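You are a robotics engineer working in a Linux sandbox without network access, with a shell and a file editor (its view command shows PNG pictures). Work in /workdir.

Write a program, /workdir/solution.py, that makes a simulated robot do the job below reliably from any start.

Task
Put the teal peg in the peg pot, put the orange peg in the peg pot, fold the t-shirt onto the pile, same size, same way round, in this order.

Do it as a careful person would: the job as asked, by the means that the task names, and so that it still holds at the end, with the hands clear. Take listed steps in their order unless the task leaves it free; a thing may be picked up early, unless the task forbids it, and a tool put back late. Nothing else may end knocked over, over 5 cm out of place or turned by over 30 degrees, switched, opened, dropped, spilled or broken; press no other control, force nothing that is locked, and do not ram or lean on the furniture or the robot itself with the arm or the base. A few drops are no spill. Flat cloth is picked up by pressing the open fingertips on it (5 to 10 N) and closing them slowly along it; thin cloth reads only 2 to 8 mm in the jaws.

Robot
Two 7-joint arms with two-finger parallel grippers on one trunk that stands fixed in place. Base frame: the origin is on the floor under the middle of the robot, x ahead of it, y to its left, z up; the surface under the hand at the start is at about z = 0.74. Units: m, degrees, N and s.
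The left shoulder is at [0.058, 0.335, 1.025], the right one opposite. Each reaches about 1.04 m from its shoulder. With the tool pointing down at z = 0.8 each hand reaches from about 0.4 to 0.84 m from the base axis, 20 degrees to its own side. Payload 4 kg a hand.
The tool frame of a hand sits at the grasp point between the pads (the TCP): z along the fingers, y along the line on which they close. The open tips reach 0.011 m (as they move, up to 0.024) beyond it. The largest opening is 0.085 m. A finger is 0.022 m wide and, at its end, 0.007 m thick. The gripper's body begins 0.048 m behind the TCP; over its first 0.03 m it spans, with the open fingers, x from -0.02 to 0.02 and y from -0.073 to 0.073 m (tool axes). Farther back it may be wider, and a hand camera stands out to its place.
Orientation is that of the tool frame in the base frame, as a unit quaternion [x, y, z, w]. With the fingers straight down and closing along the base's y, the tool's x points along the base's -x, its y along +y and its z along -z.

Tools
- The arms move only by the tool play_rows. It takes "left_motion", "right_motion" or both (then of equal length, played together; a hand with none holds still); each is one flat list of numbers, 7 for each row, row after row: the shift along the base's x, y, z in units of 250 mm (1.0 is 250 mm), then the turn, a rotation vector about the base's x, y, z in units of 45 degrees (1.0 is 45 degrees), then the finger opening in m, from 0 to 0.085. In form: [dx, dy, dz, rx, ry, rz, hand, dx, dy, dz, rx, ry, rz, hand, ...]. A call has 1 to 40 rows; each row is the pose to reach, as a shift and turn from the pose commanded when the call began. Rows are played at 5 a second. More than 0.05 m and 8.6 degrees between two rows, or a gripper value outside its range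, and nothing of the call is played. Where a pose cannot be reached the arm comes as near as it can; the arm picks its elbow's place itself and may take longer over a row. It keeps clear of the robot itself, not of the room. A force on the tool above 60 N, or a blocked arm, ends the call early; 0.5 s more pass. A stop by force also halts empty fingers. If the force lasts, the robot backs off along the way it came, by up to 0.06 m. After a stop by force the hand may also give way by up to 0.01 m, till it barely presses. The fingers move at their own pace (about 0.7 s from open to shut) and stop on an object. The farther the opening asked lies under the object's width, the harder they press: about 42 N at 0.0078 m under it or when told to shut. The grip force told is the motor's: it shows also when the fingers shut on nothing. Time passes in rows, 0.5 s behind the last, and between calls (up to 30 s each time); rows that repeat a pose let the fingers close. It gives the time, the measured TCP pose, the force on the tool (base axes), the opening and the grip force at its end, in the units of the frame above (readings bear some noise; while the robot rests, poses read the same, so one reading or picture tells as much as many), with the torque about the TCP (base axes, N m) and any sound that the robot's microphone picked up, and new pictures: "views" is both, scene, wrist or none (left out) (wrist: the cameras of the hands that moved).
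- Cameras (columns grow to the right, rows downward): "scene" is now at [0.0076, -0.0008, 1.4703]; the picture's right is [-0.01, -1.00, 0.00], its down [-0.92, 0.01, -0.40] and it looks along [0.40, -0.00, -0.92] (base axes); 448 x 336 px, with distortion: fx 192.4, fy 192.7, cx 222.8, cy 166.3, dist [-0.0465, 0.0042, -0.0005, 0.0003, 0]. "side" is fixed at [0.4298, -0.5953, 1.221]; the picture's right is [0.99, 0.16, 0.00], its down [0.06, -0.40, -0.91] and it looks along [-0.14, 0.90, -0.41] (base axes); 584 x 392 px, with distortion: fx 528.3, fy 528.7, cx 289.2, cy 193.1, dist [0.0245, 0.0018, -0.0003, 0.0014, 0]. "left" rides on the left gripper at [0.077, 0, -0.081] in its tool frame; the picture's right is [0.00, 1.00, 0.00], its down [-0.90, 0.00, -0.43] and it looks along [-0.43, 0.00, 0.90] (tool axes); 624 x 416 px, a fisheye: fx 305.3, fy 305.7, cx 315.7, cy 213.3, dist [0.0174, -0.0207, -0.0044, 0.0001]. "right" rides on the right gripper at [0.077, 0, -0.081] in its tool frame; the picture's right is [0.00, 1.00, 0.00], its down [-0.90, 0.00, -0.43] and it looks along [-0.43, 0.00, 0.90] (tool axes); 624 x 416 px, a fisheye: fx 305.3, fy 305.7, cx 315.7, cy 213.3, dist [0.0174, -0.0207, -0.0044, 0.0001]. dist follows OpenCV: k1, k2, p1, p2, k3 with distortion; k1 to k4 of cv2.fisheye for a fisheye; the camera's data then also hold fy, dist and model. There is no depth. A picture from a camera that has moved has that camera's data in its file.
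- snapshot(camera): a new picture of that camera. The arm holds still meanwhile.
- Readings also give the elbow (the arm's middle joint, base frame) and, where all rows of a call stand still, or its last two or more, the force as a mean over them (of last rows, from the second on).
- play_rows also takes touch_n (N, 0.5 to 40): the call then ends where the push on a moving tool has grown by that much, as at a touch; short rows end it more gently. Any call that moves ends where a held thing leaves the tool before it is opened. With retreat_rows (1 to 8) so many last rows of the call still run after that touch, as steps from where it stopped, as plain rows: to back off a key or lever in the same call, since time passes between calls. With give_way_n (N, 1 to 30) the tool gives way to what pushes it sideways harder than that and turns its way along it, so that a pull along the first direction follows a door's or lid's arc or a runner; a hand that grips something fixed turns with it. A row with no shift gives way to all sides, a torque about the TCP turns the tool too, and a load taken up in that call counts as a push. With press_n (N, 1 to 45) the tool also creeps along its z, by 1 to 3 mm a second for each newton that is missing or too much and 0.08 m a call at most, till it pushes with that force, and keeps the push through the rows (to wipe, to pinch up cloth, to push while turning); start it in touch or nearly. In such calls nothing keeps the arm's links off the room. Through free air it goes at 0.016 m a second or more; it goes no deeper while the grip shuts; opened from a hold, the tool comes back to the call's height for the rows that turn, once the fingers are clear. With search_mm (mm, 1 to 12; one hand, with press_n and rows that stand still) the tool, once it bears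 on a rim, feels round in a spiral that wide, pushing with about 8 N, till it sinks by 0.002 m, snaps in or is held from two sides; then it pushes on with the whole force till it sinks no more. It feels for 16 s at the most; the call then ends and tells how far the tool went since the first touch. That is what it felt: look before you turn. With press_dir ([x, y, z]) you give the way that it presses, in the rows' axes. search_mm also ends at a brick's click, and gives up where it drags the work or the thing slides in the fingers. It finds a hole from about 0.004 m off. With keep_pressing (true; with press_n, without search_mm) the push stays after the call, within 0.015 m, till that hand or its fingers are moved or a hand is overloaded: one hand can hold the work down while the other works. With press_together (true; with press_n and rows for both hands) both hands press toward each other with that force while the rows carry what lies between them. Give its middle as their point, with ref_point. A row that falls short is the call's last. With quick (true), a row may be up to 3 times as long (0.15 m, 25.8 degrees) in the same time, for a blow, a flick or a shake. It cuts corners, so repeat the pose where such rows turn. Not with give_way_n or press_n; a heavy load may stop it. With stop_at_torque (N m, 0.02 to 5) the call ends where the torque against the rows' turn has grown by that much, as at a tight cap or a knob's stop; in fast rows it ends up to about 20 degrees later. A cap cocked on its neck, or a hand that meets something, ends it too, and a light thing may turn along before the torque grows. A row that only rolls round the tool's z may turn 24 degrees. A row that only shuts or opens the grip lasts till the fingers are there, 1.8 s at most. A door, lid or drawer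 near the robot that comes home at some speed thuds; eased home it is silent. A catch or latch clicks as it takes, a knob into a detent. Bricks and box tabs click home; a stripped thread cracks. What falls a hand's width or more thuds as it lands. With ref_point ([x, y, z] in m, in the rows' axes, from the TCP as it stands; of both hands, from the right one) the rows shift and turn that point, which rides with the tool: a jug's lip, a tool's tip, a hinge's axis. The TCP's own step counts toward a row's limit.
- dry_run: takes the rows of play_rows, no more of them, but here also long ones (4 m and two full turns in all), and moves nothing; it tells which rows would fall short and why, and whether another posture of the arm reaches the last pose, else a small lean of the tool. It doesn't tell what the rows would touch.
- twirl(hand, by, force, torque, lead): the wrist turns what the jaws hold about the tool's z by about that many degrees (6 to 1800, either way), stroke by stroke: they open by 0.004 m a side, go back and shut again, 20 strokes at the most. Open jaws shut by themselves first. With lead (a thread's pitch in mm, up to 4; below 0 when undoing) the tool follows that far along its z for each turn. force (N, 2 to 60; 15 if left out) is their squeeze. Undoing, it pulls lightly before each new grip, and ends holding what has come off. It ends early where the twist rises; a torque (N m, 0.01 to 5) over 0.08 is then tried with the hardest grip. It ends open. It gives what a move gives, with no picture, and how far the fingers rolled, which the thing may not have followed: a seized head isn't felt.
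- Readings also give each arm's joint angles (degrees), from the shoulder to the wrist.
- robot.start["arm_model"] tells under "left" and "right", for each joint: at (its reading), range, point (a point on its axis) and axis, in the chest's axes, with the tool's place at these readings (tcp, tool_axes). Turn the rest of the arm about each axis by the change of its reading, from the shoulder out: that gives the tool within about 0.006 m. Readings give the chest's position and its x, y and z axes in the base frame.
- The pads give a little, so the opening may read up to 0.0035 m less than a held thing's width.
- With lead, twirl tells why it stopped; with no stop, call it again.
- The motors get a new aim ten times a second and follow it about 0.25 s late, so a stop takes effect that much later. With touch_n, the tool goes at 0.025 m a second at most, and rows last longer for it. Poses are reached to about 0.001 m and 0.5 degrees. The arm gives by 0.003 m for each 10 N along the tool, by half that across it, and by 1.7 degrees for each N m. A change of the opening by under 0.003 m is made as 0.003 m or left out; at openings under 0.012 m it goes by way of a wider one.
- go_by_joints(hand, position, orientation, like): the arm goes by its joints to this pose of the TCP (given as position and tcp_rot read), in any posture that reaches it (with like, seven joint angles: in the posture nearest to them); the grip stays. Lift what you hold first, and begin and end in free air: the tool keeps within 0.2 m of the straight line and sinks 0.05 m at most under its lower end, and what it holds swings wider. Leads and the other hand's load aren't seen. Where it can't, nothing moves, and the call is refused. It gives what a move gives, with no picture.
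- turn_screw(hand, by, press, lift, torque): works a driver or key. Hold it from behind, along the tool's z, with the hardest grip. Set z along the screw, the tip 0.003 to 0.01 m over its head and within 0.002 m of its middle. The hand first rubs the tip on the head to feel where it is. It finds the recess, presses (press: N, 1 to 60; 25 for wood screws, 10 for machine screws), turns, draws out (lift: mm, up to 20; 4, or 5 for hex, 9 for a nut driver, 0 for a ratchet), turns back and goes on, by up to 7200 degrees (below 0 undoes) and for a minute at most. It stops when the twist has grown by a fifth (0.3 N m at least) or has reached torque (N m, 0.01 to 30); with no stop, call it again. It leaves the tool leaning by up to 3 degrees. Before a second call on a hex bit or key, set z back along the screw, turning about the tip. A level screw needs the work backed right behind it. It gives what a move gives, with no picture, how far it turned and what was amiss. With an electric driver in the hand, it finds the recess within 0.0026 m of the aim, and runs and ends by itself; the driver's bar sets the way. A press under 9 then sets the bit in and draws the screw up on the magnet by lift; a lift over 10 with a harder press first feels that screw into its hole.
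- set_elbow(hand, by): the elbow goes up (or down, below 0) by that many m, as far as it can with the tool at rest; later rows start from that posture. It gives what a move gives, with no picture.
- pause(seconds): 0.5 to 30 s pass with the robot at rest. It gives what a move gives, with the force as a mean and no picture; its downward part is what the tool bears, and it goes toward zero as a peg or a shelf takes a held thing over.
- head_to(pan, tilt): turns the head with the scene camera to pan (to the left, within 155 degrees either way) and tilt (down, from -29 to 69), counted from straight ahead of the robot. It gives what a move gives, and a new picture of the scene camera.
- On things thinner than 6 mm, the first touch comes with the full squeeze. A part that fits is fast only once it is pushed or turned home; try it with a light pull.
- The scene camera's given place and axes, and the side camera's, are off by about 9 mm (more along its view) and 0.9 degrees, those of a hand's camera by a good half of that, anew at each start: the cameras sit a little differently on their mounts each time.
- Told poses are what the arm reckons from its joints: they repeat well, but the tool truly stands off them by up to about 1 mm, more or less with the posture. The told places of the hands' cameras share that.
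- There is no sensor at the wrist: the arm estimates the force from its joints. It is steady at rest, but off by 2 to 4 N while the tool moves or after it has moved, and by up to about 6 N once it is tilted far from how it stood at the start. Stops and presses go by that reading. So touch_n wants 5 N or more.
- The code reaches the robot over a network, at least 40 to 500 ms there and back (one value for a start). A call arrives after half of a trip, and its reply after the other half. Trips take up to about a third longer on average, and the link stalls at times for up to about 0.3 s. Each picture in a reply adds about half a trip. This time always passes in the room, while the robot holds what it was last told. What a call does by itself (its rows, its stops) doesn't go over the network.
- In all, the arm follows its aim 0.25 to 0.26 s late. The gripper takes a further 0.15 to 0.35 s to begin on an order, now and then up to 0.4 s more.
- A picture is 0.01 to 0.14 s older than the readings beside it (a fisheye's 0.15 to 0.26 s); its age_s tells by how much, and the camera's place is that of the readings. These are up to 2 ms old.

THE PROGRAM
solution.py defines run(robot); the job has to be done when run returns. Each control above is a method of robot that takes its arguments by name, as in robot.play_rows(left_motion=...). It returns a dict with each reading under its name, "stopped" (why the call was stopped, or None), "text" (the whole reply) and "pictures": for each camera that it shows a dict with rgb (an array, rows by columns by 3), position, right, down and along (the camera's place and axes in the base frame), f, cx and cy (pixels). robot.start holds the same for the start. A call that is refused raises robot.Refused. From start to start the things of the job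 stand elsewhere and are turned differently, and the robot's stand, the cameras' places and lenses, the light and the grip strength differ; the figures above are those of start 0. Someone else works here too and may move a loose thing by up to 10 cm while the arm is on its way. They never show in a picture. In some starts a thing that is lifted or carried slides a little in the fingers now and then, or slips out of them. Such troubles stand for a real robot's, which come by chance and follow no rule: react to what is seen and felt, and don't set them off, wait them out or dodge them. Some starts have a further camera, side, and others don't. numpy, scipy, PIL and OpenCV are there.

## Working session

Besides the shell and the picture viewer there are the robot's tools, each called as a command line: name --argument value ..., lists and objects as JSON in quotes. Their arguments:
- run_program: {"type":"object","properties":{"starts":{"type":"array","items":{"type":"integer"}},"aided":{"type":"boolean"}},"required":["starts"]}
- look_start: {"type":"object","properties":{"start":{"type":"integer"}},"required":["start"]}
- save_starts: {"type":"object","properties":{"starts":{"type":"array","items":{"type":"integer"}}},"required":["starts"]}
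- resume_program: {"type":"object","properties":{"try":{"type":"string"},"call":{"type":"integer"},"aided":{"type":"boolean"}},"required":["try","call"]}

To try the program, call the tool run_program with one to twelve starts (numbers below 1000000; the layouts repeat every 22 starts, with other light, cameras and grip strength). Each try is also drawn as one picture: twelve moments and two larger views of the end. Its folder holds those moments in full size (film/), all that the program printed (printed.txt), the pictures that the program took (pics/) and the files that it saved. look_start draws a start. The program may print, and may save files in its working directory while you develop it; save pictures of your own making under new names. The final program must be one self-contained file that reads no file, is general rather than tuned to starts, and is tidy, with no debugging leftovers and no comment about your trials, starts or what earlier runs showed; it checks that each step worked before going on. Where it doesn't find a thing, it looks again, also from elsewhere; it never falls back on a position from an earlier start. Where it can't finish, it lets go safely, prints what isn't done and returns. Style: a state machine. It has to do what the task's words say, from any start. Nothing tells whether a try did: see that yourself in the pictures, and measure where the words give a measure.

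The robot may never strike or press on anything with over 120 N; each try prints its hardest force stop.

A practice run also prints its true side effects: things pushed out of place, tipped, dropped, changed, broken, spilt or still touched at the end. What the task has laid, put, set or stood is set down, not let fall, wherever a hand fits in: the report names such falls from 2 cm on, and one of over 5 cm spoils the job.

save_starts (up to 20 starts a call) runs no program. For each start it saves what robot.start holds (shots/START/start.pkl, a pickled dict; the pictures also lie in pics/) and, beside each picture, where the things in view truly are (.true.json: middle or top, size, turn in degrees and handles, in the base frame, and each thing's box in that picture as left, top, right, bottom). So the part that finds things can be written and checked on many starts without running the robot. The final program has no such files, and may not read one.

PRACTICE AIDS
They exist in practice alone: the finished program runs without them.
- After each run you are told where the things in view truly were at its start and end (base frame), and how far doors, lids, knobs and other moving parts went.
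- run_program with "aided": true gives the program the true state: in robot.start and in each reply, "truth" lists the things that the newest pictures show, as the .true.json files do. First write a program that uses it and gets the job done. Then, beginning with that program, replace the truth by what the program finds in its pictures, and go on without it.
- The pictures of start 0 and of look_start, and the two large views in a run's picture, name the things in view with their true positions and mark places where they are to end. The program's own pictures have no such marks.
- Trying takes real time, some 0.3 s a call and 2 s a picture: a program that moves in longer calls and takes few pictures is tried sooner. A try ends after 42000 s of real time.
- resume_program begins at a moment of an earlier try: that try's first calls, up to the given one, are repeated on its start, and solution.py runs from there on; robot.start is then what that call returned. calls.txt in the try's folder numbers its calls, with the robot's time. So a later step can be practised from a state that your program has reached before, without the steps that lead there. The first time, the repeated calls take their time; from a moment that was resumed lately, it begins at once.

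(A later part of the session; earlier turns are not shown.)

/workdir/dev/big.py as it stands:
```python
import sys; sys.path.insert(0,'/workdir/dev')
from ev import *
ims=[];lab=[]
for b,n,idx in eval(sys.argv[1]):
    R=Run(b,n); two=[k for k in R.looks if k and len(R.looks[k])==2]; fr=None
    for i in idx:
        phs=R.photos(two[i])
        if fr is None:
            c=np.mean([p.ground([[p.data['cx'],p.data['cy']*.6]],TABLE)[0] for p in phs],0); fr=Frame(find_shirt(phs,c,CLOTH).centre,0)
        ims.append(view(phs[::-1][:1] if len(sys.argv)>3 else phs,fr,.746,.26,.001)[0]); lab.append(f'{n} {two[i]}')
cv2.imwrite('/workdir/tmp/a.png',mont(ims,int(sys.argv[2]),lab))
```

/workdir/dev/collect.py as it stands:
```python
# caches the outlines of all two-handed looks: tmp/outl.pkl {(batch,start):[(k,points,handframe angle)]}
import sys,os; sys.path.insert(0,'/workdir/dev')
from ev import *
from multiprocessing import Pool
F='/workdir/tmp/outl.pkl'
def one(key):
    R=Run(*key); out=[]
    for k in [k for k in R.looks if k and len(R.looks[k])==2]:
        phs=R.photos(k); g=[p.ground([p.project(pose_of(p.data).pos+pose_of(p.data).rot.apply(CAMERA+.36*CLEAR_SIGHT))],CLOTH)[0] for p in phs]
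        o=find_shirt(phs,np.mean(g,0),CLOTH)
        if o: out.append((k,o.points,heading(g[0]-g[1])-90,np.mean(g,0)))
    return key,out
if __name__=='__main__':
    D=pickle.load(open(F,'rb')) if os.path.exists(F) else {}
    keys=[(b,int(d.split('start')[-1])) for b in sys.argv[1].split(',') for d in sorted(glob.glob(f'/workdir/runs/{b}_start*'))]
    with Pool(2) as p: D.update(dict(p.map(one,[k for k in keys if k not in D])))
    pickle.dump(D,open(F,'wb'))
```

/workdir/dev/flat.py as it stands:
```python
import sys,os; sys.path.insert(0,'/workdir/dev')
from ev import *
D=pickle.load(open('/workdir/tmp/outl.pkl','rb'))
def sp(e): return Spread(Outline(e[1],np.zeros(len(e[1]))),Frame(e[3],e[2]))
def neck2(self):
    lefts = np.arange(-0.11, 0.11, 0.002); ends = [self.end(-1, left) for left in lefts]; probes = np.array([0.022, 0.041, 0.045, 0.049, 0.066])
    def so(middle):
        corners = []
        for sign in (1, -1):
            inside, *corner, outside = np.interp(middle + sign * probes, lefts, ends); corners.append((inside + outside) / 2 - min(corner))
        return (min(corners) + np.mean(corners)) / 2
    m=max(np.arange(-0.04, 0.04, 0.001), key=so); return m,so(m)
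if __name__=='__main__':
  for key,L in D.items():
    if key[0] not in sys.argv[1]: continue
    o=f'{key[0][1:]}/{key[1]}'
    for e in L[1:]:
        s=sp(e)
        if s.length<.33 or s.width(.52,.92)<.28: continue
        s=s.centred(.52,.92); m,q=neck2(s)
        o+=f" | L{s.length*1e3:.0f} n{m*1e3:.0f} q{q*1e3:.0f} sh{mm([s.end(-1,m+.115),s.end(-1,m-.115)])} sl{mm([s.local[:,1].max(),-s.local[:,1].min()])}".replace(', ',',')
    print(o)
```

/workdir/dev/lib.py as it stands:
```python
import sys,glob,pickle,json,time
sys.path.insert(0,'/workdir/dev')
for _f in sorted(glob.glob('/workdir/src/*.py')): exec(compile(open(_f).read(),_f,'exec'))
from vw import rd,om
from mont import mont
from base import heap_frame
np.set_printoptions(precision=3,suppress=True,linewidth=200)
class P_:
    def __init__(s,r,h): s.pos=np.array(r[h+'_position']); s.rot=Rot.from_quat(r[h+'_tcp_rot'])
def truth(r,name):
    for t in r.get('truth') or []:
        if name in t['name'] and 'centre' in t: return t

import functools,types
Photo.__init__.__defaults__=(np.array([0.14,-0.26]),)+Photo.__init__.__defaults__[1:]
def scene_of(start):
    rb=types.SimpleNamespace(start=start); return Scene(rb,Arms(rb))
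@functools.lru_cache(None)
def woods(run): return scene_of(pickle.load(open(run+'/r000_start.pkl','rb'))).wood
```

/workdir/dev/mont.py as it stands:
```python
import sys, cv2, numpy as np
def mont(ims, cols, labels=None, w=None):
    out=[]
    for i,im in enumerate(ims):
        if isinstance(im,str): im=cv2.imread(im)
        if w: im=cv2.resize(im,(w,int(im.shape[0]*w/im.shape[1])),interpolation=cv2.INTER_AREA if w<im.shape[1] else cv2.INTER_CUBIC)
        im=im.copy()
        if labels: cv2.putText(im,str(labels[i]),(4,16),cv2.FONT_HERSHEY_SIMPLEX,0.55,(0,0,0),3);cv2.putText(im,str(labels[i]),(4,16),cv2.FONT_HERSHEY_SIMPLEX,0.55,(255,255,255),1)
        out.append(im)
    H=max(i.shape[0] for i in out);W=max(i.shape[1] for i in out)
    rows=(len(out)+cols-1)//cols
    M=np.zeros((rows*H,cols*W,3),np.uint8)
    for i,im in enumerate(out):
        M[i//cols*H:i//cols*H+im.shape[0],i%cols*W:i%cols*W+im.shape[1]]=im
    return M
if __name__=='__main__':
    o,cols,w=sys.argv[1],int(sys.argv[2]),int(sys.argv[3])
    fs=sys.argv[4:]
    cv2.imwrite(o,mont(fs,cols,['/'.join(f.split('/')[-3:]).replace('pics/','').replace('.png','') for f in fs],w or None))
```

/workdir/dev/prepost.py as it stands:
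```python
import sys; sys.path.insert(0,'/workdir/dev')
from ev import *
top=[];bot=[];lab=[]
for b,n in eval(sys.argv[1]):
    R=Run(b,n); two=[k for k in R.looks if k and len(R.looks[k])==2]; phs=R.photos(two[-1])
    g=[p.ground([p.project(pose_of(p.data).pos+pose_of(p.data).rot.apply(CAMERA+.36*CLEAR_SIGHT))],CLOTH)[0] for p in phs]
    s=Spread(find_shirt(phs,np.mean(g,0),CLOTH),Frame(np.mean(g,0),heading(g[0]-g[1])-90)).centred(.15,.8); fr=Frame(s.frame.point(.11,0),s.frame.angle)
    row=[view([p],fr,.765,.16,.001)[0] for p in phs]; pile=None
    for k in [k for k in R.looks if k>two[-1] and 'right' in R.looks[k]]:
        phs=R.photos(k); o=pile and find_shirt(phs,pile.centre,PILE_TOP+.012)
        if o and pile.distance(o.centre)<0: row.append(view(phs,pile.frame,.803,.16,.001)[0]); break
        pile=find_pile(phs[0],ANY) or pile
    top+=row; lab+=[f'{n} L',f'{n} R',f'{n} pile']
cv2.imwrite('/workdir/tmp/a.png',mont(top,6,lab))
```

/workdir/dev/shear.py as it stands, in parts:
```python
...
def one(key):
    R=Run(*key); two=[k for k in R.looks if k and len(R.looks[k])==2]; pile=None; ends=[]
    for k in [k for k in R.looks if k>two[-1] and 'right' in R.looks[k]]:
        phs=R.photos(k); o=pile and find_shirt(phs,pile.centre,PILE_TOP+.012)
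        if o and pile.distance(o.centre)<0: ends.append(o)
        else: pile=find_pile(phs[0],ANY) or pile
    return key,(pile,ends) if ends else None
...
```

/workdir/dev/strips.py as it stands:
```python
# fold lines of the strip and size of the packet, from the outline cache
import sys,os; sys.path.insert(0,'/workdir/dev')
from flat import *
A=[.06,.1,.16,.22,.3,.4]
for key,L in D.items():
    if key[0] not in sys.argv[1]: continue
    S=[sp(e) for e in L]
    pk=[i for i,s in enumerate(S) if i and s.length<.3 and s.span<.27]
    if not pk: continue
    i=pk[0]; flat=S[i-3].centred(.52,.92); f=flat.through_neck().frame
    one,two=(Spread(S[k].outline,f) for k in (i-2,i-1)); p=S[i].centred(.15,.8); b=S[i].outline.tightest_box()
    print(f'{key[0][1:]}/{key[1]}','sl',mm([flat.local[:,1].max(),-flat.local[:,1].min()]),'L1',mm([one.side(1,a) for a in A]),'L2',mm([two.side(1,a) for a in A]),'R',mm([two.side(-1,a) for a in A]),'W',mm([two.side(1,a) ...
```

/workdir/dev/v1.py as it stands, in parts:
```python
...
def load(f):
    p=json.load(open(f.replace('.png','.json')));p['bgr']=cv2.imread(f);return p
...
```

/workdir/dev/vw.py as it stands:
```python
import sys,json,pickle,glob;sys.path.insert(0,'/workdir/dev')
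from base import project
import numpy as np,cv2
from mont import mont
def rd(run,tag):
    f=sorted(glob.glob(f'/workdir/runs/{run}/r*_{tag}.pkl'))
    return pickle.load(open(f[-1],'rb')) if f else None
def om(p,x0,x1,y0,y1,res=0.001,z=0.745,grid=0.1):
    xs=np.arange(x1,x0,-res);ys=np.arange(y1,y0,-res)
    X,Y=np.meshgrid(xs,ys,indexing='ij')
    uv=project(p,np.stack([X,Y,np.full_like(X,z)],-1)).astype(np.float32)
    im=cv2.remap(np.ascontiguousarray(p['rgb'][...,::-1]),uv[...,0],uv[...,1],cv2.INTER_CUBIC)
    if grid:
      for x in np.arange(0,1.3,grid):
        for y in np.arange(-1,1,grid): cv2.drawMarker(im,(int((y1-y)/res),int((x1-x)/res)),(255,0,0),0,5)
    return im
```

```bash
cd /workdir; python - <<'E'
import sys; sys.path.insert(0,'/workdir/dev')
from lib import *
ims=[];lab=[]
for n,ks in ((217,(11,23,24,32,33,44)),(218,(11,23,24,32,33,45))):
    for k in ks:
        ims.append(cv2.resize(cv2.imread(f'/workdir/runs/024_start{n}/pics/{k:03d}_left.png'),None,fx=.8,fy=.8)); lab.append(f'{n} {k}')
cv2.imwrite('/workdir/tmp/a.png',mont(ims,3,lab))
E
```

```text
(no output)
```

View /workdir/tmp/a.png

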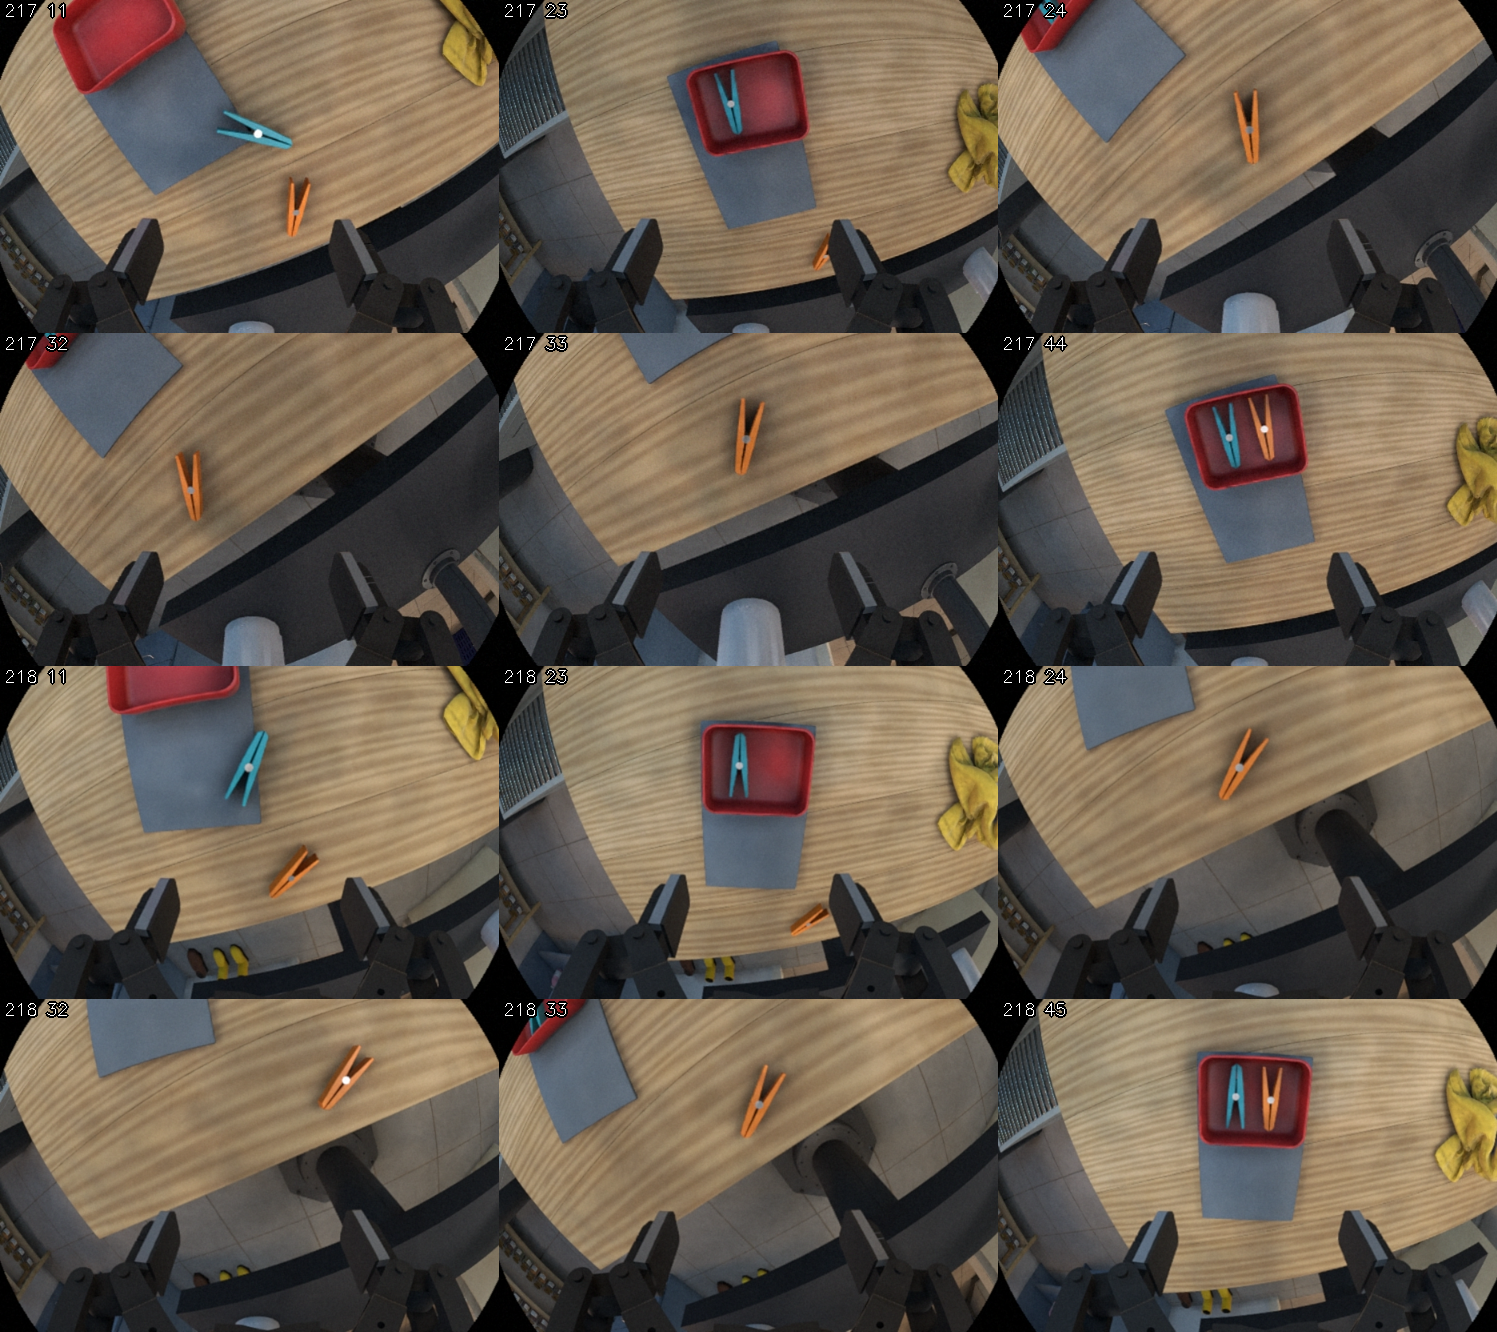

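```bash
cd /workdir; python - <<'E'
import sys; sys.path.insert(0,'/workdir/dev')
import collect,pickle
D=pickle.load(open(collect.F,'rb'))
D.update(dict(collect.one(('024',n)) for n in range(213,224))); pickle.dump(D,open(collect.F,'wb'))
E
python dev/shear.py 024; python dev/flat2.py | grep "^24/"; python dev/strips.py 024 | cut -c1-170
```

```text
skew short | before: left right fold dcollar dshoulder L span W | after | overhang back collar right left, mid | turn
24/213 nan nan |   -0    1    0   -7    8  230  175  169 |    2   -9   -4    1   17  225  188  172 |    5    4    6    1   -2 | 30
24/214 nan nan |    1   -1    1    4   -2  239  168  164 |    4   -2   -4    2    4  220  177  171 |    7   -5   -2   -0   -0 | 4
24/215 nan nan |    0    1   -3    1  -13  237  173  171 |    3   -7   -7   -2   50  232  184  180 |    5   10    2    3    1 | 20
24/216 nan nan |   -1    2   -4  -15  -18  241  182  177 |   -2   -1  -11  -21  -22  235  182  174 |   14    5   -3    4    4 | -14
24/217 nan nan |   -2    0    5   18   18  229  180  175 |   10    8   -1   10    1  221  199  187 |   -4    6    9   10   -2 | -16
24/218 nan nan |   -2    3    1   -2    1  212  180  178 |    2   -5   -2    5   11  219  179  171 |   -3    4   -9   10   10 | -13
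24/219 nan nan |   -1    0    3   18   -9  233  170  167 |    8    8    5    5  -14  210  183  168 |    6  -14   -3    7    4 | 29
24/220 nan nan |   -4    2   -3   -0   -6  232  188  182 |    4    6   -6   -1   -6  224  193  183 |    5    1   -1   12    7 | 15
24/221 nan nan |   -3    2   -2   -4    6  229  176  172 |   -0    2   -6   -9  -11  226  171  168 |   -0    9   -7   -2    3 | -4
24/222 nan nan |   -4    2   -0   -7    2  227  192  188 |    4    1    0    5   -1  220  197  189 |   -5    4    9    7   -3 | -23
24/223 nan nan |    0   -0   -2   -3   10  214  174  171 |   -2   -0   -1    8    8  223  172  165 |   -5   12   -2   -5   -3 | -4
24/223 n2 L433 W322 A1376 q 7.2 min 5.3 m -2 h51 sh[27,30] sl[195,214] strip[161,163,162,166,165] pk[214,174] fill0.91
24/217 n2 L433 W313 A1340 q 9.0 min 7.7 m-17 h45 sh[16,34] sl[206,209] strip[175,183,173,168,156] pk[229,180] fill0.87
24/221 n2 L427 W320 A1366 q 9.5 min 9.2 m -2 h51 sh[28,35] sl[198,218] strip[168,171,165,164,159] pk[229,176] fill0.89
24/214 n2 L430 W322 A1395 q 9.7 min 9.3 m -3 h51 sh[30,30] sl[200,231] strip[171,177,167,160,157] pk[239,168] fill0.91
24/216 n2 L436 W321 A1398 q 9.9 min 9.1 m -6 h57 sh[33,35] sl[233,191] strip[176,179,174,169,163] pk[241,182] fill0.84
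24/220 n2 L443 W323 A1453 q10.2 min 8.6 m -9 h57 sh[39,43] sl[236,225] strip[176,177,174,174,168] pk[232,188] fill0.88
24/222 n2 L442 W322 A1405 q10.8 min 9.7 m-14 h51 sh[27,34] sl[205,223] strip[182,184,180,180,175] pk[227,192] fill0.91
24/218 n2 L438 W325 A1426 q11.9 min11.7 m 12 h57 sh[37,29] sl[235,199] strip[173,175,175,173,164] pk[212,180] fill0.90
24/219 n2 L442 W322 A1393 q12.0 min11.4 m -8 h57 sh[32,44] sl[189,225] strip[160,163,163,165,165] pk[233,170] fill0.85
24/215 n2 L441 W322 A1435 q12.6 min11.9 m  2 h57 sh[39,38] sl[244,202] strip[167,168,166,166,164] pk[237,173] fill0.90
24/213 n2 L437 W324 A1346 q15.1 min15.0 m -4 h51 sh[26,48] sl[196,211] strip[175,175,171,169,166] pk[230,175] fill0.90
24/213 sl [196, 211] L1 [94, 94, 91, 92, 87, 78] L2 [96, 96, 90, 91, 91, 94] R [78, 79, 81, 78, 78, 73] W [175, 175, 171, 169, 169, 166] pk [230, 175, 169, 175]
24/214 sl [200, 231] L1 [88, 94, 89, 90, 86, 77] L2 [87, 91, 83, 84, 85, 88] R [85, 86, 84, 79, 75, 69] W [171, 177, 167, 163, 160, 157] pk [239, 168, 164, 168]
24/215 sl [244, 202] L1 [84, 85, 81, 81, 77, 65] L2 [86, 85, 80, 80, 80, 80] R [81, 83, 86, 86, 86, 84] W [167, 168, 166, 166, 166, 164] pk [237, 173, 171, 173]
24/216 sl [233, 191] L1 [84, 84, 84, 86, 85, 87] L2 [82, 84, 81, 82, 82, 84] R [94, 96, 93, 92, 87, 79] W [176, 179, 174, 174, 169, 163] pk [241, 182, 177, 184]
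24/217 sl [206, 209] L1 [92, 93, 92, 94, 91, 88] L2 [90, 94, 92, 95, 93, 88] R [84, 88, 81, 74, 74, 68] W [175, 183, 173, 169, 168, 156] pk [229, 180, 175, 181]
24/218 sl [235, 199] L1 [85, 86, 84, 88, 87, 78] L2 [82, 82, 79, 81, 82, 77] R [91, 94, 96, 94, 91, 88] W [173, 175, 175, 175, 173, 164] pk [212, 180, 177, 180]
24/219 sl [189, 225] L1 [85, 85, 84, 88, 90, 89] L2 [86, 84, 83, 87, 92, 98] R [74, 79, 80, 76, 73, 67] W [160, 163, 163, 163, 165, 165] pk [233, 170, 168, 170]
24/220 sl [236, 225] L1 [89, 87, 86, 87, 87, 86] L2 [89, 87, 84, 85, 85, 84] R [87, 90, 90, 87, 89, 84] W [176, 177, 174, 173, 174, 168] pk [232, 188, 179, 187]
24/221 sl [198, 218] L1 [90, 93, 89, 93, 92, 90] L2 [89, 91, 85, 85, 83, 80] R [79, 80, 80, 81, 81, 79] W [168, 171, 165, 165, 164, 159] pk [229, 176, 173, 175]
24/222 sl [205, 223] L1 [90, 90, 89, 93, 94, 92] L2 [90, 92, 89, 91, 92, 90] R [93, 92, 91, 90, 87, 85] W [182, 184, 180, 181, 180, 175] pk [227, 192, 186, 191]
24/223 sl [195, 214] L1 [88, 86, 86, 87, 86, 79] L2 [88, 86, 83, 83, 84, 86] R [73, 77, 79, 80, 82, 79] W [161, 163, 162, 163, 166, 165] pk [214, 174, 171, 174]
```

run_program --starts '[224,225,226,227,228,229,230,231,232,233]'

```text
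start 224: the program ran to its end; ended at 320 s after 99 calls; force stops 0; side effects: none; picture: runs/025_start224/film.png
truly, at the start (base frame, m): teal peg middle [0.415, 0.17, 0.753], turned 37.0 degrees; peg pot top [0.614, 0.183, 0.75], turned -89.0 degrees; orange peg middle [0.512, 0.181, 0.754], turned -95.0 degrees; yellow t-shirt middle [0.531, -0.216, 0.775], its own corners (two of the hem, then the upper outer ends) [[0.485, -0.207, 0.743], [0.522, -0.226, 0.741], [0.552, -0.299, 0.741], [0.543, -0.112, 0.741]], the middle of its top edge [0.586, -0.219, 0.746], 20% lying open; peg mat middle [0.549, 0.182, 0.743], turned -89.0 degrees; peg pot middle [0.614, 0.183, 0.766], turned -89.0 degrees
truly, at the end (base frame, m): teal peg middle [0.616, 0.203, 0.758], turned 0.0 degrees; peg pot top [0.614, 0.183, 0.75], turned -89.0 degrees; orange peg middle [0.615, 0.163, 0.758], turned 179.0 degrees; yellow t-shirt middle [0.489, -0.557, 0.806], its own corners (two of the hem, then the upper outer ends) [[0.55, -0.524, 0.803], [0.575, -0.555, 0.798], [0.494, -0.509, 0.806], [0.515, -0.553, 0.801]], the middle of its top edge [0.587, -0.526, 0.792], 24% lying open; folded blue t-shirt middle [0.5, -0.55, 0.78], turned -72.0 degrees; folded green t-shirt middle [0.508, -0.54, 0.759], turned -74.0 degrees; clothes board middle [0.503, -0.544, 0.744], turned -73.0 degrees

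start 225: the program ran to its end; ended at 331 s after 98 calls; force stops 0; side effects: none; picture: runs/025_start225/film.png
truly, at the start (base frame, m): teal peg middle [0.309, 0.285, 0.748], turned -93.0 degrees; peg pot top [0.547, 0.261, 0.75], turned -101.0 degrees; orange peg middle [0.424, 0.214, 0.754], turned -83.0 degrees; yellow t-shirt middle [0.495, 0.035, 0.775], its own corners (two of the hem, then the upper outer ends) [[0.451, 0.047, 0.743], [0.486, 0.026, 0.741], [0.511, -0.049, 0.741], [0.515, 0.138, 0.741]], the middle of its top edge [0.55, 0.029, 0.746], 20% lying open; peg pot middle [0.547, 0.261, 0.766], turned -101.0 degrees; peg mat middle [0.483, 0.274, 0.743], turned -101.0 degrees
truly, at the end (base frame, m): teal peg middle [0.553, 0.284, 0.758], turned 173.0 degrees; peg pot top [0.547, 0.261, 0.75], turned -101.0 degrees; orange peg middle [0.547, 0.242, 0.758], turned -9.0 degrees; yellow t-shirt middle [0.506, -0.376, 0.805], its own corners (two of the hem, then the upper outer ends) [[0.577, -0.347, 0.798], [0.576, -0.362, 0.799], [0.499, -0.359, 0.801], [0.547, -0.401, 0.809]], the middle of its top edge [0.597, -0.352, 0.792], 25% lying open; folded blue t-shirt middle [0.513, -0.375, 0.78], turned -75.0 degrees; folded green t-shirt middle [0.522, -0.363, 0.759], turned -78.0 degrees; clothes board middle [0.516, -0.37, 0.744], turned -77.0 degrees; peg mat middle [0.483, 0.274, 0.743], turned -101.0 degrees; peg pot middle [0.547, 0.261, 0.766], turned -101.0 degrees

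start 226: the program ran to its end; ended at 320 s after 104 calls; force stops 0; side effects: none; picture: runs/025_start226/film.png
truly, at the start (base frame, m): teal peg middle [0.403, 0.175, 0.754], turned 16.0 degrees; peg pot top [0.51, 0.222, 0.75], turned -96.0 degrees; orange peg middle [0.261, 0.206, 0.748], turned 77.0 degrees; yellow t-shirt middle [0.442, -0.054, 0.775], its own corners (two of the hem, then the upper outer ends) [[0.398, -0.04, 0.743], [0.433, -0.063, 0.741], [0.454, -0.138, 0.741], [0.466, 0.048, 0.741]], the middle of its top edge [0.497, -0.062, 0.746], 21% lying open; peg pot middle [0.51, 0.222, 0.766], turned -96.0 degrees; peg mat middle [0.445, 0.228, 0.743], turned -96.0 degrees
truly, at the end (base frame, m): teal peg middle [0.52, 0.24, 0.758], turned -9.0 degrees; peg pot top [0.512, 0.226, 0.75], turned -96.0 degrees; orange peg middle [0.515, 0.209, 0.758], turned -7.0 degrees; yellow t-shirt middle [0.491, -0.485, 0.806], its own corners (two of the hem, then the upper outer ends) [[0.574, -0.503, 0.797], [0.557, -0.534, 0.803], [0.506, -0.435, 0.808], [0.503, -0.518, 0.805]], the middle of its top edge [0.593, -0.529, 0.792], 23% lying open; folded blue t-shirt middle [0.507, -0.496, 0.78], turned -111.0 degrees; folded green t-shirt middle [0.517, -0.493, 0.759], turned -114.0 degrees; clothes board middle [0.514, -0.494, 0.744], turned -112.0 degrees; peg mat middle [0.447, 0.233, 0.743], turned -96.0 degrees

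start 227: the program ran to its end; ended at 302 s after 100 calls; force stops 0; side effects: none; picture: runs/025_start227/film.png
truly, at the start (base frame, m): teal peg middle [0.393, 0.145, 0.752], turned 154.0 degrees; peg pot top [0.599, 0.168, 0.75], turned -86.0 degrees; orange peg middle [0.467, 0.083, 0.754], turned -76.0 degrees; yellow t-shirt middle [0.451, -0.126, 0.775], its own corners (two of the hem, then the upper outer ends) [[0.405, -0.124, 0.743], [0.445, -0.137, 0.741], [0.485, -0.204, 0.741], [0.449, -0.021, 0.741]], the middle of its top edge [0.506, -0.12, 0.746], 20% lying open; peg pot middle [0.599, 0.168, 0.766], turned -86.0 degrees; peg mat middle [0.534, 0.164, 0.743], turned -86.0 degrees
truly, at the end (base frame, m): teal peg middle [0.599, 0.188, 0.758], turned 180.0 degrees; peg pot top [0.598, 0.171, 0.75], turned -89.0 degrees; orange peg middle [0.601, 0.152, 0.758], turned 2.0 degrees; yellow t-shirt middle [0.536, -0.572, 0.807], its own corners (two of the hem, then the upper outer ends) [[0.619, -0.584, 0.795], [0.6, -0.635, 0.797], [0.553, -0.546, 0.813], [0.535, -0.625, 0.805]], the middle of its top edge [0.636, -0.617, 0.792], 23% lying open; folded blue t-shirt middle [0.544, -0.567, 0.78], turned -116.0 degrees; folded green t-shirt middle [0.553, -0.563, 0.759], turned -118.0 degrees; clothes board middle [0.551, -0.565, 0.744], turned -117.0 degrees

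start 228: the program ran to its end; ended at 360 s after 125 calls; force stops 0; side effects: none; picture: runs/025_start228/film.png
truly, at the start (base frame, m): teal peg middle [0.381, 0.177, 0.754], turned -6.0 degrees; peg pot top [0.544, 0.236, 0.75], turned -80.0 degrees; orange peg middle [0.443, 0.219, 0.754], turned -86.0 degrees; yellow t-shirt middle [0.416, -0.095, 0.775], its own corners (two of the hem, then the upper outer ends) [[0.372, -0.106, 0.743], [0.413, -0.108, 0.741], [0.471, -0.16, 0.741], [0.383, 0.004, 0.741]], the middle of its top edge [0.467, -0.074, 0.746], 21% lying open; peg pot middle [0.544, 0.236, 0.766], turned -80.0 degrees; peg mat middle [0.48, 0.225, 0.743], turned -80.0 degrees
truly, at the end (base frame, m): teal peg middle [0.54, 0.272, 0.758], turned 13.0 degrees; peg pot top [0.544, 0.243, 0.75], turned -80.0 degrees; orange peg middle [0.539, 0.23, 0.758], turned -170.0 degrees; yellow t-shirt middle [0.544, -0.522, 0.807], its own corners (two of the hem, then the upper outer ends) [[0.62, -0.521, 0.795], [0.606, -0.558, 0.801], [0.521, -0.579, 0.806], [0.548, -0.575, 0.816]], the middle of its top edge [0.648, -0.552, 0.792], 24% lying open; folded blue t-shirt middle [0.552, -0.519, 0.78], turned -104.0 degrees; folded green t-shirt middle [0.561, -0.519, 0.759], turned -107.0 degrees; clothes board middle [0.558, -0.516, 0.744], turned -106.0 degrees; peg mat middle [0.48, 0.232, 0.743], turned -80.0 degrees

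start 229: the program ran to its end; ended at 312 s after 99 calls; force stops 0; side effects: none; picture: runs/025_start229/film.png
truly, at the start (base frame, m): teal peg middle [0.589, 0.119, 0.754], turned -25.0 degrees; peg pot top [0.718, 0.106, 0.75], turned -87.0 degrees; orange peg middle [0.456, 0.128, 0.748], turned -166.0 degrees; yellow t-shirt middle [0.685, -0.176, 0.775], its own corners (two of the hem, then the upper outer ends) [[0.64, -0.189, 0.743], [0.682, -0.189, 0.741], [0.742, -0.24, 0.741], [0.648, -0.078, 0.741]], the middle of its top edge [0.735, -0.153, 0.746], 21% lying open; peg mat middle [0.653, 0.102, 0.743], turned -87.0 degrees; peg pot middle [0.718, 0.106, 0.766], turned -87.0 degrees
truly, at the end (base frame, m): teal peg middle [0.718, 0.122, 0.758], turned 1.0 degrees; peg pot top [0.718, 0.106, 0.75], turned -87.0 degrees; orange peg middle [0.722, 0.084, 0.758], turned -177.0 degrees; yellow t-shirt middle [0.643, -0.56, 0.805], its own corners (two of the hem, then the upper outer ends) [[0.719, -0.529, 0.793], [0.709, -0.543, 0.8], [0.656, -0.589, 0.8], [0.651, -0.604, 0.809]], the middle of its top edge [0.76, -0.538, 0.792], 26% lying open; folded blue t-shirt middle [0.651, -0.544, 0.78], turned -82.0 degrees; folded green t-shirt middle [0.662, -0.534, 0.759], turned -84.0 degrees; clothes board middle [0.655, -0.539, 0.744], turned -83.0 degrees

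start 230: the program ran to its end; ended at 356 s after 105 calls; force stops 0; side effects: none; picture: runs/025_start230/film.png
truly, at the start (base frame, m): teal peg middle [0.47, 0.166, 0.748], turned -97.0 degrees; peg pot top [0.722, 0.18, 0.75], turned -93.0 degrees; orange peg middle [0.6, 0.158, 0.754], turned -3.0 degrees; yellow t-shirt middle [0.631, -0.176, 0.775], its own corners (two of the hem, then the upper outer ends) [[0.589, -0.194, 0.743], [0.63, -0.189, 0.741], [0.695, -0.233, 0.741], [0.584, -0.083, 0.741]], the middle of its top edge [0.679, -0.148, 0.746], 21% lying open; peg mat middle [0.658, 0.184, 0.743], turned -93.0 degrees; peg pot middle [0.722, 0.18, 0.766], turned -93.0 degrees
truly, at the end (base frame, m): teal peg middle [0.725, 0.2, 0.758], turned 177.0 degrees; peg pot top [0.723, 0.18, 0.75], turned -93.0 degrees; orange peg middle [0.726, 0.159, 0.758], turned -4.0 degrees; yellow t-shirt middle [0.596, -0.544, 0.806], its own corners (two of the hem, then the upper outer ends) [[0.63, -0.492, 0.801], [0.641, -0.514, 0.802], [0.64, -0.574, 0.8], [0.63, -0.561, 0.807]], the middle of its top edge [0.695, -0.515, 0.792], 25% lying open; folded blue t-shirt middle [0.592, -0.532, 0.78], turned -63.0 degrees; folded green t-shirt middle [0.599, -0.528, 0.759], turned -66.0 degrees; clothes board middle [0.595, -0.526, 0.744], turned -64.0 degrees

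start 231: the program ran to its end; ended at 357 s after 113 calls; force stops 0; side effects: none; picture: runs/025_start231/film.png
truly, at the start (base frame, m): teal peg middle [0.318, -0.009, 0.748], turned 2.0 degrees; peg pot top [0.572, 0.084, 0.75], turned -110.0 degrees; orange peg middle [0.447, 0.032, 0.752], turned -118.0 degrees; yellow t-shirt middle [0.503, -0.225, 0.775], its own corners (two of the hem, then the upper outer ends) [[0.458, -0.238, 0.743], [0.5, -0.238, 0.741], [0.559, -0.289, 0.741], [0.467, -0.127, 0.741]], the middle of its top edge [0.553, -0.202, 0.746], 21% lying open; peg mat middle [0.511, 0.106, 0.743], turned -110.0 degrees; peg pot middle [0.572, 0.084, 0.766], turned -110.0 degrees
truly, at the end (base frame, m): teal peg middle [0.581, 0.103, 0.758], turned -20.0 degrees; peg pot top [0.572, 0.084, 0.75], turned -110.0 degrees; orange peg middle [0.565, 0.065, 0.758], turned 160.0 degrees; yellow t-shirt middle [0.498, -0.659, 0.808], its own corners (two of the hem, then the upper outer ends) [[0.58, -0.673, 0.792], [0.557, -0.715, 0.802], [0.504, -0.623, 0.803], [0.491, -0.707, 0.803]], the middle of its top edge [0.601, -0.702, 0.793], 23% lying open; folded blue t-shirt middle [0.517, -0.668, 0.78], turned -114.0 degrees; folded green t-shirt middle [0.526, -0.664, 0.759], turned -117.0 degrees; clothes board middle [0.523, -0.667, 0.744], turned -116.0 degrees

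start 232: the program ran to its end; ended at 317 s after 98 calls; force stops 0; side effects: none; picture: runs/025_start232/film.png
truly, at the start (base frame, m): teal peg middle [0.521, 0.165, 0.751], turned 37.0 degrees; peg pot top [0.741, 0.161, 0.75], turned -107.0 degrees; orange peg middle [0.607, 0.12, 0.753], turned 81.0 degrees; yellow t-shirt middle [0.653, -0.033, 0.775], its own corners (two of the hem, then the upper outer ends) [[0.607, -0.036, 0.743], [0.648, -0.045, 0.741], [0.695, -0.108, 0.741], [0.639, 0.07, 0.741]], the middle of its top edge [0.707, -0.022, 0.746], 21% lying open; peg mat middle [0.679, 0.18, 0.743], turned -107.0 degrees
truly, at the end (base frame, m): teal peg middle [0.747, 0.183, 0.758], turned -15.0 degrees; peg pot top [0.741, 0.161, 0.75], turned -107.0 degrees; orange peg middle [0.738, 0.143, 0.758], turned -17.0 degrees; yellow t-shirt middle [0.771, -0.525, 0.805], its own corners (two of the hem, then the upper outer ends) [[0.838, -0.487, 0.794], [0.833, -0.517, 0.801], [0.768, -0.502, 0.806], [0.8, -0.562, 0.81]], the middle of its top edge [0.891, -0.51, 0.797], 27% lying open

start 233: the program ran to its end; ended at 321 s after 102 calls; force stops 0; side effects: none; picture: runs/025_start233/film.png
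truly, at the start (base frame, m): teal peg middle [0.409, 0.132, 0.748], turned -31.0 degrees; peg pot top [0.687, 0.137, 0.75], turned -113.0 degrees; orange peg middle [0.56, 0.107, 0.754], turned 95.0 degrees; yellow t-shirt middle [0.539, -0.116, 0.775], its own corners (two of the hem, then the upper outer ends) [[0.496, -0.132, 0.743], [0.537, -0.129, 0.741], [0.6, -0.176, 0.741], [0.496, -0.021, 0.741]], the middle of its top edge [0.588, -0.09, 0.746], 21% lying open; peg mat middle [0.627, 0.162, 0.743], turned -113.0 degrees; peg pot middle [0.687, 0.137, 0.766], turned -113.0 degrees; folded blue t-shirt middle [0.558, -0.483, 0.78], turned -80.0 degrees; folded green t-shirt middle [0.569, -0.471, 0.759], turned -83.0 degrees; clothes board middle [0.562, -0.478, 0.744], turned -82.0 degrees
truly, at the end (base frame, m): teal peg middle [0.696, 0.159, 0.758], turned -21.0 degrees; peg pot top [0.687, 0.136, 0.75], turned -113.0 degrees; orange peg middle [0.68, 0.119, 0.758], turned 158.0 degrees; yellow t-shirt middle [0.556, -0.481, 0.806], its own corners (two of the hem, then the upper outer ends) [[0.643, -0.456, 0.804], [0.641, -0.482, 0.8], [0.557, -0.491, 0.798], [0.567, -0.522, 0.807]], the middle of its top edge [0.658, -0.437, 0.798], 24% lying open; folded blue t-shirt middle [0.558, -0.483, 0.78], turned -80.0 degrees; folded green t-shirt middle [0.569, -0.471, 0.759], turned -83.0 degrees; clothes board middle [0.562, -0.477, 0.744], turned -82.0 degrees
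```

```bash
cd /workdir; cmp solution.py old/solution_024.py && echo same; python dev/ev.py 025 "range(224,234)" 4; for n in $(seq 224 233); do echo -n "$n: "; ls runs/025_start$n/pics | grep png | sed 's/.png//; s/_left/l/; s/_right/r/; s/_scene/S/; s/_side/-/' | tr '\n' ' '; cat runs/025_start$n/printed.txt; echo; done
```

```text
same
224 looks 6 pile [216, 180] size [223, 174] overhang back/collar [6, 1] right/left [1, -7] fill 0.87
225 looks 6 pile [217, 179] size [219, 189] overhang back/collar [0, 1] right/left [1, 9] fill 0.88
226 looks 7 pile [217, 178] size [229, 175] overhang back/collar [13, -2] right/left [-6, 2] fill 0.84
227 looks 6 pile [216, 180] size [218, 183] overhang back/collar [-7, 9] right/left [2, 1] fill 0.81
228 looks 6 pile [217, 180] size [218, 182] overhang back/collar [-3, 4] right/left [3, -1] fill 0.87
229 looks 6 pile [216, 180] size [234, 183] overhang back/collar [3, 14] right/left [10, -8] fill 0.85
230 looks 7 pile [219, 182] size [233, 187] overhang back/collar [0, 15] right/left [14, -9] fill 0.83
231 looks 6 pile [217, 179] size [215, 172] overhang back/collar [12, -14] right/left [-22, 15] fill 0.88
231 looks 6 pile [217, 179] size [211, 179] overhang back/collar [9, -15] right/left [-3, 4] fill 0.87
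232 looks 6 pile [219, 179] size [231, 204] overhang back/collar [5, 7] right/left [20, 5] fill 0.85
233 looks 6 pile [217, 180] size [217, 176] overhang back/collar [-8, 8] right/left [-7, 3] fill 0.9
224: 000l 000r 000S 000- 006S 007r 009l 011l 023l 024l 036l 037l 040r 052l 052r 062l 062r 072l 072r 087l 087r 103l 103r 114l 114r 117r 127r 129l 
225: 000l 000r 000S 000- 006S 007r 010l 011l 024l 025l 037l 039l 040l 052l 052r 063l 063r 073l 073r 090l 090r 105l 105r 116l 116r 119r 128r 131l 
226: 000l 000r 000S 000- 006S 007r 009l 011l 023l 024l 035l 037l 040r 051l 051r 062l 062r 072l 072r 081l 081r 097l 097r 112l 112r 119l 119r 123r 132r 134l 
227: 000l 000r 000S 000- 006S 007r 009l 011l 022l 023l 035l 036l 039r 051l 051r 062l 062r 072l 072r 088l 088r 104l 104r 115l 115r 117r 128r 131l 
228: 000l 000r 000S 000- 006S 007r 010l 011l 018l 024l 031l 037l 049l 050l 061l 067l 073l 074l 077r 088l 088r 098l 098r 107l 107r 122l 122r 138l 138r 145l 145r 147r 158r 160l 
229: 000l 000r 000S 000- 006S 007r 010l 011l 023l 024l 036l 037l 040r 052l 052r 066l 066r 076l 076r 092l 092r 107l 107r 115l 115r 118r 127r 130l 
230: 000l 000r 000S 000- 006S 007r 010l 011l 024l 025l 037l 038l 041r 052l 052r 063l 063r 072l 072r 082l 082r 097l 097r 112l 112r 122l 122r 125r 135r 137l 
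231: 000l 000r 000S 000- 006S 007r 009l 011l 023l 024l 032l 045l 046l 049r 060l 060r 071l 071r 080l 080r 097l 097r 112l 112r 120l 120r 124r 135r 142r 144l 
232: 000l 000r 000S 000- 006S 007r 010l 011l 024l 025l 037l 038l 041r 052l 052r 063l 063r 073l 073r 089l 089r 103l 103r 111l 111r 114r 127r 129l 
233: 000l 000r 000S 000- 006S 007r 009l 011l 018l 030l 031l 043l 045l 048r 059l 059r 070l 070r 080l 080r 095l 095r 111l 111r 118l 118r 121r 130r 133l 
```

View /workdir/tmp/a.png

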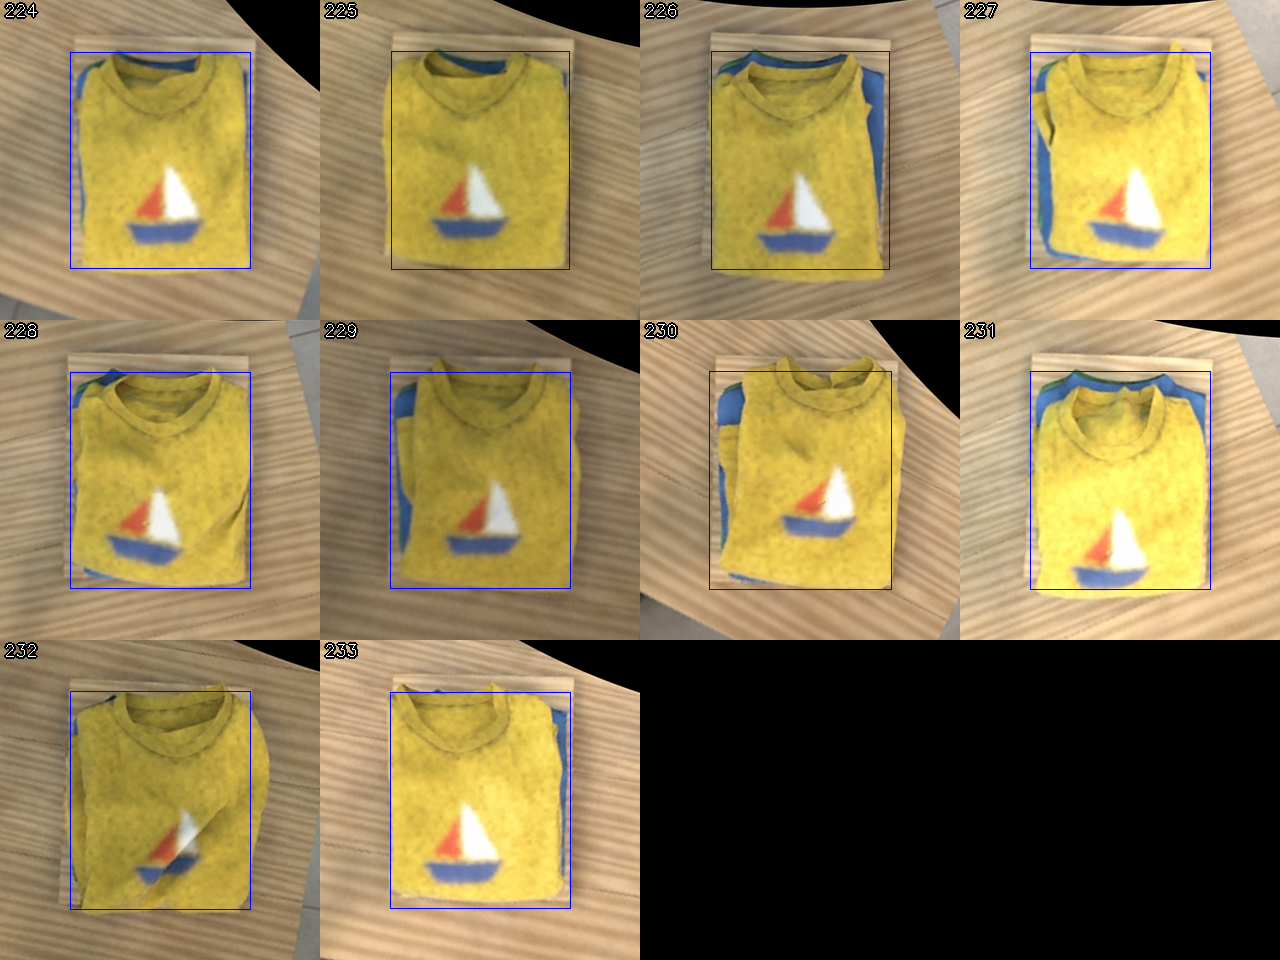

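```bash
cd /workdir; python dev/prepost.py "[('025',229),('025',230),('025',232),('025',233),('025',228),('025',227)]"; cp tmp/a.png tmp/b.png; python dev/big.py "[('025',233,[-4,-3,-2]),('025',230,[-4,-3,-2])]" 3; python - <<'E'
import sys; sys.path.insert(0,'/workdir/dev')
import collect,pickle
D=pickle.load(open(collect.F,'rb'))
D.update(dict(collect.one(('025',n)) for n in range(224,234))); pickle.dump(D,open(collect.F,'wb'))
E
python dev/shear.py 025; python dev/flat2.py | grep "^25/"; python dev/strips.py 025 | cut -c1-170
```

```text
skew short | before: left right fold dcollar dshoulder L span W | after | overhang back collar right left, mid | turn
25/224 nan nan |   -1    0    6    8   -5  241  175  172 |    4    3    1    3   10  223  174  165 |    6    1    1   -7   -6 | 24
25/225 nan nan |   -2    1   -0    3   -3  230  182  178 |    3   -3   -3   -3   -4  219  189  183 |    0    1    1    8    4 | 10
25/226 nan nan |   -1    2   -0   14  -22  237  168  164 |    2    6   -4   11   11  229  175  162 |   13   -2   -6    2    8 | -29
25/227 nan nan |    3   -3   -0   -1  -13  227  179  172 |    5    1   -1    7  -16  218  183  159 |   -7    9    2    1  -11 | -22
25/228 nan nan |   -1    1   -2    4    0  226  182  178 |    1   -4   -5    6    2  218  182  174 |   -3    4    3   -1   -1 | -20
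25/229 nan nan |   -0    1   -3   -2  -13  242  183  177 |    7   -2   -4   -5   -5  234  183  174 |    3   14   10   -8  -11 | 9
25/230 nan nan |   -1    1   -1   -4   30  222  172  171 |    4   -4   -4    1    5  233  187  174 |   -0   15   14   -9  -13 | 24
25/231 nan nan |   -1   -0   -1   -8   -9  231  170  168 |   -1   -5   -7    0    4  215  172  167 |   12  -14  -22   14   20 | -27
25/232 nan nan |    0   -2    4    8    6  225  190  181 |   -0  -11   -1    8   10  230  204  194 |    4    7   20    5   -3 | 10
25/233 nan nan |    0   -1    3   -4  -14  216  171  169 |    3    0   -2   -1  -14  217  176  168 |   -8    8   -7    3    5 | 14
25/231 n2 L434 W314 A1386 q 6.8 min 6.1 m -6 h51 sh[32,30] sl[232,216] strip[158,167,162,165,152] pk[231,170] fill0.90
25/229 n2 L438 W326 A1415 q 7.1 min 6.3 m-14 h45 sh[28,44] sl[222,208] strip[178,180,175,174,172] pk[242,183] fill0.87
25/228 n2 L427 W321 A1369 q 8.8 min 7.4 m-12 h51 sh[19,32] sl[232,187] strip[172,171,168,178,168] pk[226,182] fill0.92
25/233 n2 L438 W322 A1433 q 9.1 min 8.3 m -1 h57 sh[33,40] sl[241,216] strip[164,164,166,166,161] pk[216,171] fill0.89
25/230 n3 L442 W322 A1420 q 9.6 min 8.9 m -2 h51 sh[30,28] sl[226,200] strip[162,170,165,169,166] pk[222,172] fill0.91
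25/232 n2 L426 W315 A1360 q 9.8 min 9.1 m  0 h51 sh[27,25] sl[239,203] strip[183,191,177,169,160] pk[225,190] fill0.87
25/226 n3 L443 W317 A1438 q10.3 min 9.8 m  3 h57 sh[39,31] sl[243,227] strip[155,162,159,162,158] pk[237,168] fill0.87
25/224 n2 L439 W324 A1433 q11.3 min11.0 m  3 h57 sh[44,39] sl[202,233] strip[159,165,163,170,166] pk[241,175] fill0.86
25/225 n2 L443 W330 A1427 q11.6 min11.2 m -8 h51 sh[34,42] sl[233,215] strip[175,181,177,174,166] pk[230,182] fill0.92
25/227 n2 L441 W313 A1422 q12.9 min12.8 m  8 h57 sh[37,25] sl[242,218] strip[146,156,156,160,173] pk[227,179] fill0.88
25/224 sl [202, 233] L1 [88, 91, 90, 94, 91, 84] L2 [82, 84, 82, 83, 82, 76] R [76, 81, 82, 85, 88, 90] W [159, 165, 163, 168, 170, 166] pk [241, 175, 172, 175]
25/225 sl [233, 215] L1 [88, 92, 90, 91, 90, 80] L2 [89, 92, 91, 94, 93, 90] R [86, 89, 85, 84, 81, 76] W [175, 181, 177, 178, 174, 166] pk [230, 182, 177, 182]
25/226 sl [243, 227] L1 [84, 87, 85, 89, 89, 89] L2 [84, 87, 83, 85, 83, 79] R [71, 76, 77, 79, 80, 79] W [155, 162, 159, 164, 162, 158] pk [237, 168, 164, 168]
25/227 sl [242, 218] L1 [77, 80, 81, 82, 81, 88] L2 [76, 80, 80, 81, 76, 80] R [70, 76, 76, 78, 84, 92] W [146, 156, 156, 159, 160, 173] pk [227, 179, 172, 179]
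25/228 sl [232, 187] L1 [85, 84, 84, 83, 88, 88] L2 [84, 83, 82, 81, 81, 75] R [88, 88, 86, 93, 97, 92] W [172, 171, 168, 174, 178, 168] pk [226, 182, 178, 181]
25/229 sl [222, 208] L1 [83, 85, 83, 84, 84, 76] L2 [83, 84, 82, 83, 89, 93] R [95, 96, 93, 92, 84, 79] W [178, 180, 175, 175, 174, 172] pk [242, 183, 176, 186]
25/230 sl [226, 200] L1 [82, 84, 81, 84, 82, 77] L2 [76, 79, 74, 77, 80, 84] R [86, 91, 90, 92, 89, 82] W [162, 170, 165, 169, 169, 166] pk [222, 172, 170, 172]
25/231 sl [232, 216] L1 [81, 87, 84, 85, 82, 69] L2 [81, 86, 83, 84, 85, 78] R [77, 80, 80, 78, 80, 74] W [158, 167, 162, 162, 165, 152] pk [231, 170, 168, 170]
25/232 sl [239, 203] L1 [81, 85, 84, 85, 80, 70] L2 [82, 87, 84, 86, 85, 85] R [102, 104, 92, 81, 85, 75] W [183, 191, 177, 167, 169, 160] pk [225, 190, 181, 187]
25/233 sl [241, 216] L1 [75, 75, 78, 81, 80, 70] L2 [72, 70, 72, 74, 74, 74] R [92, 94, 94, 93, 92, 87] W [164, 164, 166, 167, 166, 161] pk [216, 171, 169, 171]
```

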